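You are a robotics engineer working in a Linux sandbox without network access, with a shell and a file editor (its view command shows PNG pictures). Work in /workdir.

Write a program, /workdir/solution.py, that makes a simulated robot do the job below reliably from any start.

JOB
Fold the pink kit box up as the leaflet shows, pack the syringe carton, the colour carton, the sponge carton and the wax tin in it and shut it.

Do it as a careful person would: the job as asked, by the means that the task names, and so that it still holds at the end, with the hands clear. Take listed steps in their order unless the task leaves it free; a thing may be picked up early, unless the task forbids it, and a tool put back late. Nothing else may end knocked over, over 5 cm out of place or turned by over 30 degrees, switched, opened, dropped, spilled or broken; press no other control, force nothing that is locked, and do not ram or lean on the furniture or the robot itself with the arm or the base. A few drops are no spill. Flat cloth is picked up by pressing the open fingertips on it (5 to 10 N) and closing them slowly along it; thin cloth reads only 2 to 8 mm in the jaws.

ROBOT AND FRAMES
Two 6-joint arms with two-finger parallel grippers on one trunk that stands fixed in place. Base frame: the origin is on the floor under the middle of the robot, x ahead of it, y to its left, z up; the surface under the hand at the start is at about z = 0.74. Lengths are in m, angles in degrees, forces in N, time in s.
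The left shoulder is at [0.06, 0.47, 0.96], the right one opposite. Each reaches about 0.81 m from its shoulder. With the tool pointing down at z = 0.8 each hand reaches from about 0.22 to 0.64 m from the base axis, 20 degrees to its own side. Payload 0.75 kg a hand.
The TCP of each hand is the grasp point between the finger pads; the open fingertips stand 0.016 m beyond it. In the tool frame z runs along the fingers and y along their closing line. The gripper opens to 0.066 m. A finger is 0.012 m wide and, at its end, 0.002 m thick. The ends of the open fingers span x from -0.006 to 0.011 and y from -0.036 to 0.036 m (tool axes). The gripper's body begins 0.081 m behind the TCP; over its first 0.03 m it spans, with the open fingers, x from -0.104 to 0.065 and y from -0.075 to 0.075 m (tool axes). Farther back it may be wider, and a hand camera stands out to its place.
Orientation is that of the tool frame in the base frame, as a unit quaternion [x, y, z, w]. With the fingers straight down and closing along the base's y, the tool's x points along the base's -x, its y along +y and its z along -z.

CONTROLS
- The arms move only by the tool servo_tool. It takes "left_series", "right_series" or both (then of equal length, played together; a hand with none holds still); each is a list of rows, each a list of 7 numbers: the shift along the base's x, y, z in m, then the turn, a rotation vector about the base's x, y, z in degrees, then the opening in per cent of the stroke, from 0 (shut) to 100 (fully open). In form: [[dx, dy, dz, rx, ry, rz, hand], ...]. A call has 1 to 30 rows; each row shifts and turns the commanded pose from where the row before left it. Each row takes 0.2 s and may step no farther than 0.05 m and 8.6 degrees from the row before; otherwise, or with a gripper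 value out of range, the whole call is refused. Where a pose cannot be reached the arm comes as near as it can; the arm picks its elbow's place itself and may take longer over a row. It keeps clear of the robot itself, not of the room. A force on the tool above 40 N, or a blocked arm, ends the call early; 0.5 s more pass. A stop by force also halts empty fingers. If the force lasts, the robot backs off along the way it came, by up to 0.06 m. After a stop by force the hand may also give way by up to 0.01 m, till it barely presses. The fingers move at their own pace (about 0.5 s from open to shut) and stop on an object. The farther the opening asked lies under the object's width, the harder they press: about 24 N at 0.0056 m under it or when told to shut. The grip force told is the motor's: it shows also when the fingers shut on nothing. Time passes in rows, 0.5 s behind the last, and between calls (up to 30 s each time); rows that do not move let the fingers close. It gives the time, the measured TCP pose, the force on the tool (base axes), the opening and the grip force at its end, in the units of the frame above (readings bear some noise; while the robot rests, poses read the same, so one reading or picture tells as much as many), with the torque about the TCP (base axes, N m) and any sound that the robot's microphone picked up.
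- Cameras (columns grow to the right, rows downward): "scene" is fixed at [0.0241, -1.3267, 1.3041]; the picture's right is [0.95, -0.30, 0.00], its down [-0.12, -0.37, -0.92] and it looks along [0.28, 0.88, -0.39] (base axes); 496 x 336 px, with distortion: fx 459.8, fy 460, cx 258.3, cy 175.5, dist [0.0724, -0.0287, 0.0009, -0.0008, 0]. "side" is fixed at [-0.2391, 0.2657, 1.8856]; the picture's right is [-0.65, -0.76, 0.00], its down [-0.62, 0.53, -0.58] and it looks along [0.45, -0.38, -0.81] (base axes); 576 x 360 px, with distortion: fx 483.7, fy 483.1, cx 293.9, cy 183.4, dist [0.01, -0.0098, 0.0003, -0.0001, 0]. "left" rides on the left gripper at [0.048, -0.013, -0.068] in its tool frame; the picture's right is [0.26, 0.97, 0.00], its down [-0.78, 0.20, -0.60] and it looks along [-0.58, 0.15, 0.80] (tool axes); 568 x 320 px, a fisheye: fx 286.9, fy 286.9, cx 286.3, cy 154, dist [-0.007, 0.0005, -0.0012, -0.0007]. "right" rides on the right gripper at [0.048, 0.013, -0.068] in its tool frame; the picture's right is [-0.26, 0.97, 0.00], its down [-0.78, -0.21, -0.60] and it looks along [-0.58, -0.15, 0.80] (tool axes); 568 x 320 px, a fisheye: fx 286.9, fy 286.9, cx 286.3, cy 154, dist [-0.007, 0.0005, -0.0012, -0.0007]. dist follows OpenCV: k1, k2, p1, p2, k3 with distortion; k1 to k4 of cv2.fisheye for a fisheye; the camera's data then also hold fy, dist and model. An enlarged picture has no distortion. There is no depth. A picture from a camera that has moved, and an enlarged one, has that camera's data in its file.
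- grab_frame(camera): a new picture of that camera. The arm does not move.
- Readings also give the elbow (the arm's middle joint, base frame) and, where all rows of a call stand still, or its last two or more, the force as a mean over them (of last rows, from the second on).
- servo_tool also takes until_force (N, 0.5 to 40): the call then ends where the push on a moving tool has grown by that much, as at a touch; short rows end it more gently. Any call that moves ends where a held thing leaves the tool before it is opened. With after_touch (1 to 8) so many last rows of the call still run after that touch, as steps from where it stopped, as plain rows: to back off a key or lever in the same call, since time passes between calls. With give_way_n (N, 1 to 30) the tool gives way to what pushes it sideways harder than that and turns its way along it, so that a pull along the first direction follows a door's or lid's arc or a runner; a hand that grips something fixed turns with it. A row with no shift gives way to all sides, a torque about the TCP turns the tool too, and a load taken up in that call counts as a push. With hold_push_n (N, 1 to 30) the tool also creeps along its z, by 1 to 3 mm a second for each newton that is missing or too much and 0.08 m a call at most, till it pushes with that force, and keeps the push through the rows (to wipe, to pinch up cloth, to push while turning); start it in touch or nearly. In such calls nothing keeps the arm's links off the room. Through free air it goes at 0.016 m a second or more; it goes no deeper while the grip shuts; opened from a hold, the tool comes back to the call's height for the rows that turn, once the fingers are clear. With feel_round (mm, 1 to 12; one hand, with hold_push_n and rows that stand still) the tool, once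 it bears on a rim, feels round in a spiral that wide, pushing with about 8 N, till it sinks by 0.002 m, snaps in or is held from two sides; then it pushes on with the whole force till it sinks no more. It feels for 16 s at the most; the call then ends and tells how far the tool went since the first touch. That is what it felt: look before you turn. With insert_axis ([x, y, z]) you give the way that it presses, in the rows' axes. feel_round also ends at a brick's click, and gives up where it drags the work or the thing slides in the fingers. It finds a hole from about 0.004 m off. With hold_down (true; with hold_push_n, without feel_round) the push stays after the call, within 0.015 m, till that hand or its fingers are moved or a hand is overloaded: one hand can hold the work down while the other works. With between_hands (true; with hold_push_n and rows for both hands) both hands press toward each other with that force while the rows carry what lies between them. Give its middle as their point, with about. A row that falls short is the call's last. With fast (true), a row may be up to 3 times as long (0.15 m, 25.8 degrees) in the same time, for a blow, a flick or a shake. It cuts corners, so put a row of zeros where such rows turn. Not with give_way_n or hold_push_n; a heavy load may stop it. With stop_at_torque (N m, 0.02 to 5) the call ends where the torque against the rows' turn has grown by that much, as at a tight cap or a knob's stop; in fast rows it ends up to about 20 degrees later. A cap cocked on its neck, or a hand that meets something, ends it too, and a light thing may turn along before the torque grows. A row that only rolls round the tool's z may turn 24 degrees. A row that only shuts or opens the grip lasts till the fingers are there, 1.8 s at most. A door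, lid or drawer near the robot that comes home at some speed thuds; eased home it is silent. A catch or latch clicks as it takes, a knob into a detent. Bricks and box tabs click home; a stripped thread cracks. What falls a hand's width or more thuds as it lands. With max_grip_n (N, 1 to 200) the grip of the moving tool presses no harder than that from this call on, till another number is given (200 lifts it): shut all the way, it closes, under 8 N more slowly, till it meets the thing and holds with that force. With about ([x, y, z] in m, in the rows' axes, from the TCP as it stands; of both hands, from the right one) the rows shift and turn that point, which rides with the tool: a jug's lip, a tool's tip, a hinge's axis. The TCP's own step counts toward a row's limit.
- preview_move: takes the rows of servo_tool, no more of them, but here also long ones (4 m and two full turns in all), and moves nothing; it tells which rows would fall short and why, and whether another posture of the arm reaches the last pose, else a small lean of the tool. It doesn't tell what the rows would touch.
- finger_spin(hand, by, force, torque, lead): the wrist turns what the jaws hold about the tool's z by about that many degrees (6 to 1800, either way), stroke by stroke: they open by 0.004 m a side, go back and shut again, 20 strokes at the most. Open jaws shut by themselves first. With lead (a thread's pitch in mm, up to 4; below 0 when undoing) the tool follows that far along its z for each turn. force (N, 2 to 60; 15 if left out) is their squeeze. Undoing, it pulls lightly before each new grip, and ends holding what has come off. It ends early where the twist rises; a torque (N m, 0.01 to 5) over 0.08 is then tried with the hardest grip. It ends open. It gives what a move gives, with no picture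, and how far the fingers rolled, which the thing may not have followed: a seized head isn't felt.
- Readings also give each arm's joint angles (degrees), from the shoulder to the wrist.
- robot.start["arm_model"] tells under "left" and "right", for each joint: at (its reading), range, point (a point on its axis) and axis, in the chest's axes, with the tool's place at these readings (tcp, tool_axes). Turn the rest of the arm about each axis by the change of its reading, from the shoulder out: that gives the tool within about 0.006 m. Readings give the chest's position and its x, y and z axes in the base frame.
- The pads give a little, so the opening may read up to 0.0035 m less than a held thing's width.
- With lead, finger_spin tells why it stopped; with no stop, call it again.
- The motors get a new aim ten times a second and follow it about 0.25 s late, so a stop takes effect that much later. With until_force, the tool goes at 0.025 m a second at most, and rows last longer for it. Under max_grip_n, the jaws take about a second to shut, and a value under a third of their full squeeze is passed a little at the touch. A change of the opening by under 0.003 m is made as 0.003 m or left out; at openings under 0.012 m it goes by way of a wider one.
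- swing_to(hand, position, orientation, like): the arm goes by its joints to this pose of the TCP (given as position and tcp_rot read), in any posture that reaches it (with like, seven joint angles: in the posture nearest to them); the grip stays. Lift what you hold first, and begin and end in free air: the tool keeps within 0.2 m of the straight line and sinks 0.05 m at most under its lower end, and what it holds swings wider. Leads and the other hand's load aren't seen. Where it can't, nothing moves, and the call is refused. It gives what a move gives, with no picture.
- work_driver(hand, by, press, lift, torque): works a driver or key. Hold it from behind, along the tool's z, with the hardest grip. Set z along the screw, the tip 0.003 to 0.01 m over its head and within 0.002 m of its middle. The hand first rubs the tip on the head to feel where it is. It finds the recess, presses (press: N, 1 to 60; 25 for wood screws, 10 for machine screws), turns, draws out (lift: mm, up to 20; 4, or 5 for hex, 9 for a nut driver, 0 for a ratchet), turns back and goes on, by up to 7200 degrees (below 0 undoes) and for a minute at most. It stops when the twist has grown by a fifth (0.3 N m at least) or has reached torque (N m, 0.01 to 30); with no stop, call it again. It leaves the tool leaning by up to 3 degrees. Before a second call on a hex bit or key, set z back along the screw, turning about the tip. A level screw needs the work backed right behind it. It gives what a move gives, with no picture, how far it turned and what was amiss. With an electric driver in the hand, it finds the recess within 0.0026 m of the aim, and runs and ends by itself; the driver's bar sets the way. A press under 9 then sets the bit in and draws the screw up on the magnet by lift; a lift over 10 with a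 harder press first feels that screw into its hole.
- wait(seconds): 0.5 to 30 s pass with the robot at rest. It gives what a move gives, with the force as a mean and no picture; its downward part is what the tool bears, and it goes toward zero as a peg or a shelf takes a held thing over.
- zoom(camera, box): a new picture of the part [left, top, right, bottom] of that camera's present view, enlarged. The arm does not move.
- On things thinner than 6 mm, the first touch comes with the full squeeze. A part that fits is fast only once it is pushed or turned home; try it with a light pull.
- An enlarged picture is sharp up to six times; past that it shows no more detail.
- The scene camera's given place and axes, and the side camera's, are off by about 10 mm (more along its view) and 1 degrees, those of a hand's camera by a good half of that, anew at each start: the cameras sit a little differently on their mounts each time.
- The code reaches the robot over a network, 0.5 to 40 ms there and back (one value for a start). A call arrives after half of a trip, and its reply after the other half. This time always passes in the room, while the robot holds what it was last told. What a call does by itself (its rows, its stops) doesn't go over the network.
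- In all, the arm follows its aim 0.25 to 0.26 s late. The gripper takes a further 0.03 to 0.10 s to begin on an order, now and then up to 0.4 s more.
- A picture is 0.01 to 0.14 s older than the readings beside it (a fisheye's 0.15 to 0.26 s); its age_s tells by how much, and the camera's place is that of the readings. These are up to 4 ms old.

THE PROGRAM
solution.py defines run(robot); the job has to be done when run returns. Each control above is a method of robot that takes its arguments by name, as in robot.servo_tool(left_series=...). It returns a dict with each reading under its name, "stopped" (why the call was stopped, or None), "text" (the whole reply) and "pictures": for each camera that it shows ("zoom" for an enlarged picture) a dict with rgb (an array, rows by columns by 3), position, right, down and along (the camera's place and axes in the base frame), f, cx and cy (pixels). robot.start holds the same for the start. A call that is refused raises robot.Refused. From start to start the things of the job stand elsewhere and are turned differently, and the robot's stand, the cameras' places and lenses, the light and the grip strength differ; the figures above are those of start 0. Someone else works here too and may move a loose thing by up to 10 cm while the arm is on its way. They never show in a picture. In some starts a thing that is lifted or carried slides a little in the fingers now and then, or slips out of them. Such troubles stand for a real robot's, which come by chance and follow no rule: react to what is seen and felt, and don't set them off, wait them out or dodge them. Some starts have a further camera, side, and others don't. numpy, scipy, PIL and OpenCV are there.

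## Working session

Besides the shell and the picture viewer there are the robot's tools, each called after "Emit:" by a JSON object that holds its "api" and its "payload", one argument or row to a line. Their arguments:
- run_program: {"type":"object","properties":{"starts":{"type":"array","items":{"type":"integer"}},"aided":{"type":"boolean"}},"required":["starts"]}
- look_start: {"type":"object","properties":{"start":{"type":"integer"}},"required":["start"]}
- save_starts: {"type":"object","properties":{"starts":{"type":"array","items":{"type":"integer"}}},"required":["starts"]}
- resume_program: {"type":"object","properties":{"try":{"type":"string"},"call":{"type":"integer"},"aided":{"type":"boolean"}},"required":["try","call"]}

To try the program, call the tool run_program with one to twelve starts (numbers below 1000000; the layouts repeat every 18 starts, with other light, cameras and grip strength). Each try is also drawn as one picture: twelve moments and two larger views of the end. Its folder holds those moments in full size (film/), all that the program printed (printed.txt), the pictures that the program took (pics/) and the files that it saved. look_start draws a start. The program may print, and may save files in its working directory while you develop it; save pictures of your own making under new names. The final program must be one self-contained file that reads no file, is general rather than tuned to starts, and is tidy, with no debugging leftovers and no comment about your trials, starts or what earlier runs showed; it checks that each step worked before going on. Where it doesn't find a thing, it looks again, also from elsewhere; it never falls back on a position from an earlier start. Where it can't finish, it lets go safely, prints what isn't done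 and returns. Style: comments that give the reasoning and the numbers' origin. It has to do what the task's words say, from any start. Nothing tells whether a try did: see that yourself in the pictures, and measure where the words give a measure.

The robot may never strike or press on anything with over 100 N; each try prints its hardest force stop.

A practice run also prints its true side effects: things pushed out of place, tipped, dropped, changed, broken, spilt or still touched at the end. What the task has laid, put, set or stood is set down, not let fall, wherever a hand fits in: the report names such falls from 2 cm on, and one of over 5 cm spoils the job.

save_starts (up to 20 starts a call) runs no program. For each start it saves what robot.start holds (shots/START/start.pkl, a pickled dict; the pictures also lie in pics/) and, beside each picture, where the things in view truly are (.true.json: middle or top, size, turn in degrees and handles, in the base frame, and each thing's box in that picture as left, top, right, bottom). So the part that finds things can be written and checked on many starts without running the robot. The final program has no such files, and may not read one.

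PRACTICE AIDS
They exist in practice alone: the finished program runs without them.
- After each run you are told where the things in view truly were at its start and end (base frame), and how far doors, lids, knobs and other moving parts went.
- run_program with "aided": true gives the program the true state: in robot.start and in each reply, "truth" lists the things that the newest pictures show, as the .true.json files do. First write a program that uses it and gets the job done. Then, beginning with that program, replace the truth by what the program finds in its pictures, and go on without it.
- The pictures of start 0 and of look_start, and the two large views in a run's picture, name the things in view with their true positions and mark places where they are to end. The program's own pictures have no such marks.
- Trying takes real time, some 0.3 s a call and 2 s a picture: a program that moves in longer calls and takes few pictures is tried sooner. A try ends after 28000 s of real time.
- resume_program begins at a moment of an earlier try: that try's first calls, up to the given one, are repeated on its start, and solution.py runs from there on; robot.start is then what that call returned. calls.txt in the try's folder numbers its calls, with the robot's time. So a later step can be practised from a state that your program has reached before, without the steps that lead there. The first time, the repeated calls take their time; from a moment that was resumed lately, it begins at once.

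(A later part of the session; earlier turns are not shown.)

View /workdir/v/m.png

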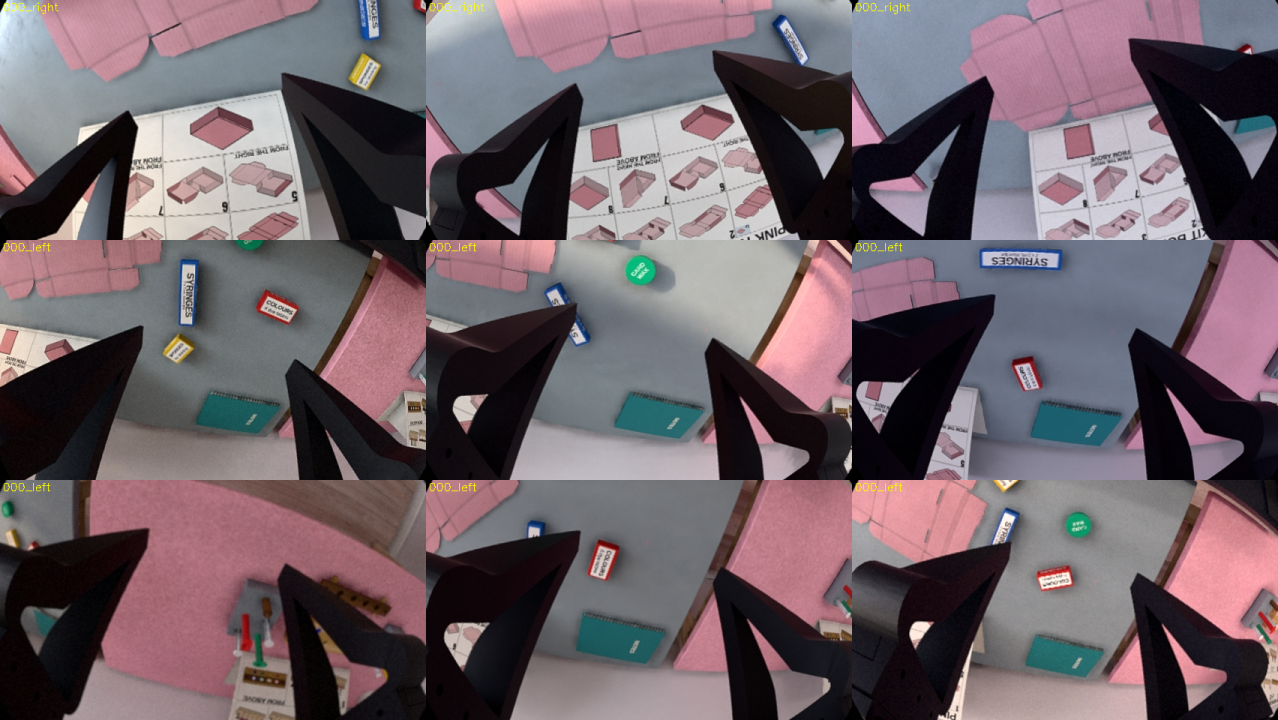

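```bash
cd /workdir; wc -l dev/*.py | tail -70
```

```text
  126 dev/arm.py
   81 dev/base.py
   43 dev/bot0.py
   50 dev/bot1.py
   86 dev/comp.py
   20 dev/e1.py
   10 dev/e10.py
   20 dev/e11.py
   25 dev/e12.py
   13 dev/e13.py
   10 dev/e14.py
   19 dev/e15.py
    6 dev/e16.py
   11 dev/e17.py
   19 dev/e18.py
    9 dev/e19.py
   11 dev/e2.py
   16 dev/e20.py
    5 dev/e21.py
   11 dev/e22.py
   19 dev/e23.py
   14 dev/e24.py
   15 dev/e25.py
   13 dev/e26.py
   22 dev/e27.py
   13 dev/e28.py
   10 dev/e29.py
   16 dev/e3.py
   14 dev/e30.py
    7 dev/e31.py
    6 dev/e32.py
    2 dev/e33.py
   26 dev/e34.py
   13 dev/e35.py
   22 dev/e36.py
   16 dev/e37.py
   38 dev/e38.py
   26 dev/e39.py
   13 dev/e4.py
   18 dev/e40.py
   17 dev/e5.py
    8 dev/e6.py
   15 dev/e7.py
   18 dev/e8.py
   15 dev/e9.py
   23 dev/ear.py
   20 dev/fork.py
    6 dev/front.py
   34 dev/geo0.py
   37 dev/lid.py
   14 dev/mont.py
    9 dev/plot.py
    8 dev/show.py
   16 dev/t1.py
    7 dev/t10.py
    8 dev/t2.py
   73 dev/t3.py
   24 dev/t4.py
   46 dev/t5.py
   31 dev/t6.py
   12 dev/t7.py
   16 dev/t8.py
    6 dev/t9.py
  122 dev/vis.py
 1499 total
```

```bash
cd /workdir/dev; cat base.py vis.py
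```

```text
import numpy as np, cv2, pickle, time
from scipy.spatial.transform import Rotation as Rot
from scipy.optimize import least_squares

SIGN={'left':-1.0,'right':1.0}
def rot(axis,deg):
    a=np.radians(deg);c,s=np.cos(a),np.sin(a)
    if axis=='x':return np.array([[1,0,0],[0,c,-s],[0,s,c]])
    if axis=='y':return np.array([[c,0,s],[0,1,0],[-s,0,c]])
    return np.array([[c,-s,0],[s,c,0],[0,0,1]])
def T(R=None,p=None):
    M=np.eye(4)
    if R is not None:M[:3,:3]=R
    if p is not None:M[:3,3]=p
    return M
def inv(M):return T(M[:3,:3].T,-M[:3,:3].T@M[:3,3])
def app(M,P):return np.asarray(P)@M[:3,:3].T+M[:3,3]
def twist(x):return T(Rot.from_rotvec(x[3:6]).as_matrix(),x[:3])
def untwist(M):return np.r_[M[:3,3],Rot.from_matrix(M[:3,:3]).as_rotvec()]
DOWN=np.diag([-1.,1,-1])
def down(yaw=0,pitch=0,roll=0):
    return rot('z',yaw)@rot('y',pitch)@rot('x',roll)@DOWN
def links(h,q):
    s=SIGN[h]
    A=T(rot('z',s*q[0]),[0.06,-s*0.47,0.96])
    B=A@T(rot('y',q[1]))
    C=B@T(rot('y',q[2]),[0.0596,0,0.3])
    D=C@T(rot('z',s*q[3]),[0,0,0.2])
    E=D@T(rot('y',q[4]),[0,0,0.1])
    F=E@T(rot('z',s*q[5]),[0,0,0.1997])
    return A,B,C,D,E,F
def fk(h,q):return links(h,q)[-1]
LIM=np.array([[-175,175],[-104,70],[2,178],[-175,175],[-105,126],[-175,175]],float)
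def ik(h,M,flip=False):
    s=SIGN[h];w=M[:3,3]-0.1997*M[:3,2]-[0.06,-s*0.47,0.96]
    head=np.degrees(np.arctan2(w[1],w[0]));r=np.hypot(w[0],w[1]);d=np.linalg.norm(w)
    L1=np.hypot(0.0596,0.3);o=np.degrees(np.arctan2(0.0596,0.3))
    c=(d*d-L1*L1-0.09)/(2*L1*0.3)
    if abs(c)>1:return None
    e=np.arccos(c);a=np.arctan2(r,w[2])-np.arctan2(0.3*np.sin(e),L1+0.3*np.cos(e))
    q2=np.degrees(a)-o;q3=np.degrees(e)+o
    W=(rot('z',head)@rot('y',q2+q3)).T@M[:3,:3]
    q5=np.degrees(np.arccos(np.clip(W[2,2],-1,1)));q4=np.degrees(np.arctan2(W[1,2],W[0,2]));q6=np.degrees(np.arctan2(W[2,1],-W[2,0]))
    if flip:q5=-q5;q4=(q4+360)%360-180;q6=(q6+360)%360-180
    return np.array([s*head,q2,q3,s*q4,q5,s*q6])
def margin(h,M):
    q=ik(h,M)
    return -99 if q is None else min((q-LIM[:,0]).min(),(LIM[:,1]-q).min())
def joints(r,h):return np.array(r[h+'_joint angles'])[[0,1,3,4,5,6]]
def pose(r,h):return T(Rot.from_quat(r[h+'_tcp_rot']).as_matrix(),r[h+'_position'])
def campose(p):
    R=np.column_stack([p['right'],p['down'],p['along']]);u,_,v=np.linalg.svd(R)
    return T(u@v,p['position'])
def project(p,X):
    """camera-frame points -> pixels"""
    X=np.asarray(X,float);z=np.maximum(X[...,2],1e-4);x,y=X[...,0]/z,X[...,1]/z
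    m=p.get('model')
    if m=='fisheye':
        rr=np.hypot(X[...,0],X[...,1])+1e-12;t=np.arctan2(rr,X[...,2]);k=p['dist'];t2=t*t
        s=t*(1+t2*(k[0]+t2*(k[1]+t2*(k[2]+t2*k[3]))))/rr;x,y=X[...,0]*s,X[...,1]*s
    elif m=='radial':
        k=p['dist'];r2=np.minimum(x*x+y*y,1.0);s=1+r2*(k[0]+r2*(k[1]+r2*k[4]))
        x,y=x*s+2*k[2]*x*y+k[3]*(r2+2*x*x),y*s+k[2]*(r2+2*y*y)+2*k[3]*x*y
    return np.stack([p['f']*x+p['cx'],p.get('fy',p['f'])*y+p['cy']],-1)
def rays(p,uv):
    uv=np.asarray(uv,float);x=(uv[...,0]-p['cx'])/p['f'];y=(uv[...,1]-p['cy'])/p.get('fy',p['f'])
    m=p.get('model')
    if m=='fisheye':
        td=np.hypot(x,y)+1e-12;t=td.copy();k=p['dist']
        for _ in range(6):t2=t*t;t=td/(1+t2*(k[0]+t2*(k[1]+t2*(k[2]+t2*k[3]))))
        return np.stack([x/td*np.sin(t),y/td*np.sin(t),np.cos(t)],-1)
    if m=='radial':
        k=p['dist'];x0,y0=x,y
        for _ in range(8):
            r2=x*x+y*y;s=1+r2*(k[0]+r2*(k[1]+r2*k[4]))
            x,y=(x0-2*k[2]*x*y-k[3]*(r2+2*x*x))/s,(y0-k[2]*(r2+2*y*y)-2*k[3]*x*y)/s
    d=np.stack([x,y,np.ones_like(x)],-1);return d/np.linalg.norm(d,axis=-1,keepdims=True)
def jac(h,q,point=np.zeros(3)):
    L=links(h,q);p=app(L[-1],point);s=SIGN[h]
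    ax=[s*L[0][:3,2],L[1][:3,1],L[2][:3,1],s*L[3][:3,2],L[4][:3,1],s*L[5][:3,2]]
    return np.array([np.r_[np.cross(a,p-M[:3,3]),a] for a,M in zip(ax,L)]).T
from scipy.ndimage import map_coordinates
TIP=np.array([0.0036,0,0.016])
def finger_model(w):
    X=[];N=[];Tn=[]
    for s in(-1,1):
        A=np.array([8.5,s*w*500,16]);B=np.array([-1.35,s*w*500,16]);A2=A+[0,s*2.1,0]
        a=np.array([0.2,s*0.44,-1]);b=np.array([-0.36,s*0.1,-1])
        for p,q,n in[(A2+a,A2+a*25,[0,s,0.3]),(A+(B-A)*0.15,A+(B-A)*0.85,[0,0,1]),(B+b,B+b*35,[-1,0,0])]:
            for k in np.linspace(0,1,12):X.append(p+(q-p)*k);N.append(n);Tn.append((q-p)/np.linalg.norm(q-p))
    return np.array(X)/1000,np.array(Tn),np.array(N,float)
def chan(p,name):
    if name not in p:
        a=p['rgb'].astype(np.float32)
        p[name]=cv2.GaussianBlur({'pink':lambda:a[...,0]-a[...,1],'dark':lambda:-a.mean(2)}[name](),(0,0),0.8)
    return p[name]
def search(p,name,X,Tn,N,rng,least):
    """X,Tn,N in the camera frame"""
    a=project(p,X);t=project(p,X+Tn*1e-4)-a;o=project(p,X+N*1e-4)-a
    n=np.c_[-t[:,1],t[:,0]];n/=np.linalg.norm(n,axis=1)[:,None]+1e-12;n*=np.sign((n*o).sum(1))[:,None]
    k=np.arange(-rng-3,rng+3.1,0.5);Q=a[:,None]+n[:,None]*k[None,:,None];H,W=p['rgb'].shape[:2]
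    ok=(a[:,0]>4)&(a[:,0]<W-5)&(a[:,1]>4)&(a[:,1]<H-5)&(X[:,2]>0.01)
    pr=map_coordinates(chan(p,name),[Q[...,1],Q[...,0]],order=1,mode='nearest')
    g=(pr[:,:-4]-pr[:,4:]);j=(g*np.exp(-0.5*(k[2:-2]/rng)**2))[:,1:-1].argmax(1)+1;r=np.arange(len(j));y0,y1,y2=g[r,j-1],g[r,j],g[r,j+1]
    off=k[j+2]+0.25*np.clip((y0-y2)/np.minimum(y0-2*y1+y2,-1e-6),-2,2);ok&=y1>least
    return ok,a+n*off[:,None],n
def fit_fingers(p,HE0,w):
    X,Tn,N=finger_model(w);y=np.zeros(6)
    for rng in(30,20,10,5,3):
        C=inv(HE0@twist(y));ok,q,n=search(p,'dark',app(C,X),Tn@C[:3,:3].T,N@C[:3,:3].T,rng,15)
        s=least_squares(lambda y:np.r_[((project(p,app(inv(HE0@twist(y)),X[ok]))-q[ok])*n[ok]).sum(1),y*100],y,loss='cauchy',f_scale=rng/6);y=s.x
    return HE0@twist(y),int((abs(s.fun[:-6])<0.5).sum())
def finger_mask(p,HE,w,grow=4):
    m=np.zeros(p['rgb'].shape[:2],np.uint8);C=inv(HE)
    for s in(-1,1):
        secs=[]
        for hgt,xa,xb in((0,8.5,-1.35),(40,17,-16),(52,28,-20),(62,30,-24),(80,24,-26)):
            secs.append([[x,s*(w*500+y),16-hgt] for x in(xa,xb) for y in(0,2.1+0.44*min(hgt,58))])
        secs=np.array(secs)/1000
        for a,b in zip(secs[:-1],secs[1:]):
            for k in np.arange(0,1,0.25):
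                P=np.r_[a+(b-a)*k,a+(b-a)*(k+0.25)]
                cv2.fillConvexPoly(m,cv2.convexHull(np.clip(project(p,app(C,P)),-3000,3000).astype(np.int32)),1)
    return cv2.dilate(m,np.ones((2*grow+1,2*grow+1),np.uint8))
TH=0.003
def _half(pts,s):return np.array(pts,float)*[s,1]/1000
def _both(pts):a=np.array(pts,float);return np.r_[a,(a*[-1,1])[::-1]]/1000
# name: parent, hinge point, outward direction, outline
PANELS={'base':(None,None,None,_both([(91.6,76.6),(91.6,-76.6)]))}
for nm,s in(('left',1),('right',-1)):
    PANELS[nm+' side']=('base',(s*91.6,0),(s,0),_half([(91.6,73.3),(138.3,73.3),(138.3,-73.3),(91.6,-73.3)],s))
    PANELS[nm+' front ear']=(nm+' side',(s*115,73.3),(0,1),_half([(94.6,73.3),(94.6,132.3),(126.2,132.3),(136.4,112.5),(136.4,73.3)],s))
    PANELS[nm+' back ear']=(nm+' side',(s*115,-73.3),(0,-1),_half([(94.6,-73.3),(94.6,-126.6),(126.7,-126.6),(136.5,-106.4),(136.5,-73.3)],s))
PANELS['front wall']=('base',(0,76.6),(0,1),_both([(92.7,123.7),(92.7,81.5),(91.6,76.6)]))
PANELS['wall top']=('front wall',(0,123.7),(0,1),_both([(88.3,130.4),(88.7,123.7)]))
PANELS['inner wall']=('wall top',(0,130.4),(0,1),_both([(33,174.4),(34.5,177.4),(65.9,177.4),(67.3,174.4),(85.4,174.4),(88.3,130.4)]))
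PANELS['back wall']=('base',(0,-76.6),(0,-1),_both([(91.6,-76.6),(91.6,-123.6)]))
PANELS['lid']=('back wall',(0,-123.6),(0,-1),_both([(87.9,-123.6),(87.9,-266.9)]))
for nm,s in(('left',1),('right',-1)):
    PANELS[nm+' lid wing']=('lid',(s*87,-195),(s,0),_half([(87.9,-128.8),(95,-130.4),(103.9,-136.3),(114.9,-149.8),(126.4,-171.3),(126.4,-243.8),(87.9,-258.9)],s))
PANELS['lid flap']=('lid',(0,-266.9),(0,-1),_both([(82.3,-266.9),(70.9,-304.4)]))
HINGES=[n for n in PANELS if n!='base']
def frames(ang):
    F={'base':np.eye(4)}
    for n in HINGES:
        par,pt,d,_=PANELS[n];c=np.array([pt[0]/1000,pt[1]/1000,TH/2]);R=Rot.from_rotvec(np.radians(ang.get(n,0))*np.array([d[1],-d[0],0.])).as_matrix()
        F[n]=F[par]@T(R,c-R@c)
    return F
def inside(poly,P):
    a=poly[None];b=np.roll(poly,-1,0)[None];P=P[:,None]
    c=((a[...,1]>P[...,1])!=(b[...,1]>P[...,1]))&(P[...,0]<(b[...,0]-a[...,0])*(P[...,1]-a[...,1])/(b[...,1]-a[...,1]+1e-15)+a[...,0])
    return c.sum(1)%2==1
def edge_samples(ds=0.003):
    out={}
    for n,(_,_,_,poly) in PANELS.items():
        loops=[poly]+([_half([(32,72.2),(32,67.6),(68.5,67.6),(68.5,72.2)],s) for s in(1,-1)] if n=='base' else[]);S=[]
        for li,L in enumerate(loops):
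            sg=np.sign(np.sum(L[:,0]*np.roll(L[:,1],-1)-L[:,1]*np.roll(L[:,0],-1)))*(1 if li==0 else -1)
            for a,b in zip(L,np.roll(L,-1,0)):
                l=np.linalg.norm(b-a);k=int(l/ds);t=(b-a)/l
                for i in range(k):S.append([*(a+(b-a)*(i+0.5)/k),*t,sg*t[1],-sg*t[0]])
        S=np.array(S);fold=np.zeros(len(S),bool)
        for m,(_,_,_,pm) in PANELS.items():
            if m!=n and(PANELS[m][0]==n or PANELS[n][0]==m):fold|=inside(pm,S[:,:2]+S[:,4:]*0.0006)
        out[n]=S[~fold]
    return out
EDGES=edge_samples()
def visible_edges(ang,eye,names=None):
    """eye in box frame -> panel index, local point, tangent, normal"""
    F=frames(ang);I=[];P=[];Tn=[];N=[];W=[];loc={n:app(inv(F[n]),eye) for n in PANELS}
    for i,n in enumerate(PANELS):
        if names and n not in names:continue
        S=EDGES[n];e=loc[n];z=TH if e[2]>TH/2 else 0;X=np.c_[S[:,:2],np.full(len(S),z)]
        keep=abs(e[2]-z)/np.linalg.norm(X-e,axis=1)>0.12
        I+=[i]*keep.sum();P.append(X[keep]);Tn.append(np.c_[S[keep,2:4],np.zeros(keep.sum())]);N.append(np.c_[S[keep,4:6],np.zeros(keep.sum())]);W.append(app(F[n],X[keep]))
    I=np.array(I,int);P,Tn,N,W=map(np.concatenate,(P,Tn,N,W));ok=np.ones(len(I),bool)
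    for i,n in enumerate(PANELS):
        X=app(inv(F[n]),W);e=loc[n]
        for z in(0,TH):
            t=(z-X[:,2])/(e[2]-X[:,2]+1e-12);hit=(t>0.003)&(t<1)&(I!=i)&ok
            j=np.where(hit)[0];ok[j[inside(PANELS[n][3],(X[j]+(e-X[j])*t[j,None])[:,:2])]]=False
    return I[ok],P[ok],Tn[ok],N[ok]
def place(ang,I,P):
    F=np.array(list(frames(ang).values()))[I];return np.einsum('nij,nj->ni',F[:,:3,:3],P)+F[:,:3,3],F[:,:3,:3]
def fit_box(p,C0,ang,mask=None,free=(),rngs=(20,12,6,3,3),sig=(0.01,3)):
    """C0: camera in box frame"""
    x=np.zeros(6+len(free));w=np.r_[[0.3/sig[0]]*3,[0.3/np.radians(sig[1])]*3,[0.3/10]*len(free)]
    def st(x):return C0@twist(x[:6]),{**ang,**{n:ang.get(n,0)+a for n,a in zip(free,x[6:])}}
    for rng in rngs:
        C,a=st(x);I,P,Tn,N=visible_edges(a,C[:3,3]);X,R=place(a,I,P);Ci=inv(C);R=Ci[:3,:3]@R
        ok,q,n=search(p,'pink',app(Ci,X),np.einsum('nij,nj->ni',R,Tn),np.einsum('nij,nj->ni',R,N),rng,10)
        if mask is not None:
            qi=np.clip(np.round(q).astype(int),0,np.array(mask.shape[::-1])-1);ok&=mask[qi[:,1],qi[:,0]]==0
        def f(x):
            C,a=st(x);Y=place(a,I[ok],P[ok])[0] if free else X[ok]
            return np.r_[((project(p,app(inv(C),Y))-q[ok])*n[ok]).sum(1),x*w]
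        s=least_squares(f,x,loss='cauchy',f_scale=rng/6,x_scale='jac',max_nfev=15);x=s.x
    return *st(x),int((abs(s.fun[:ok.sum()])<0.7).sum())
def draw(p,C,ang):
    im=p['rgb'][...,::-1].copy();I,P,_,_=visible_edges(ang,C[:3,3])
    for a in project(p,app(inv(C),place(ang,I,P)[0])):
        if abs(a).max()<2000:cv2.circle(im,(int(round(a[0])),int(round(a[1]))),0,(0,255,0),-1)
    return im
```

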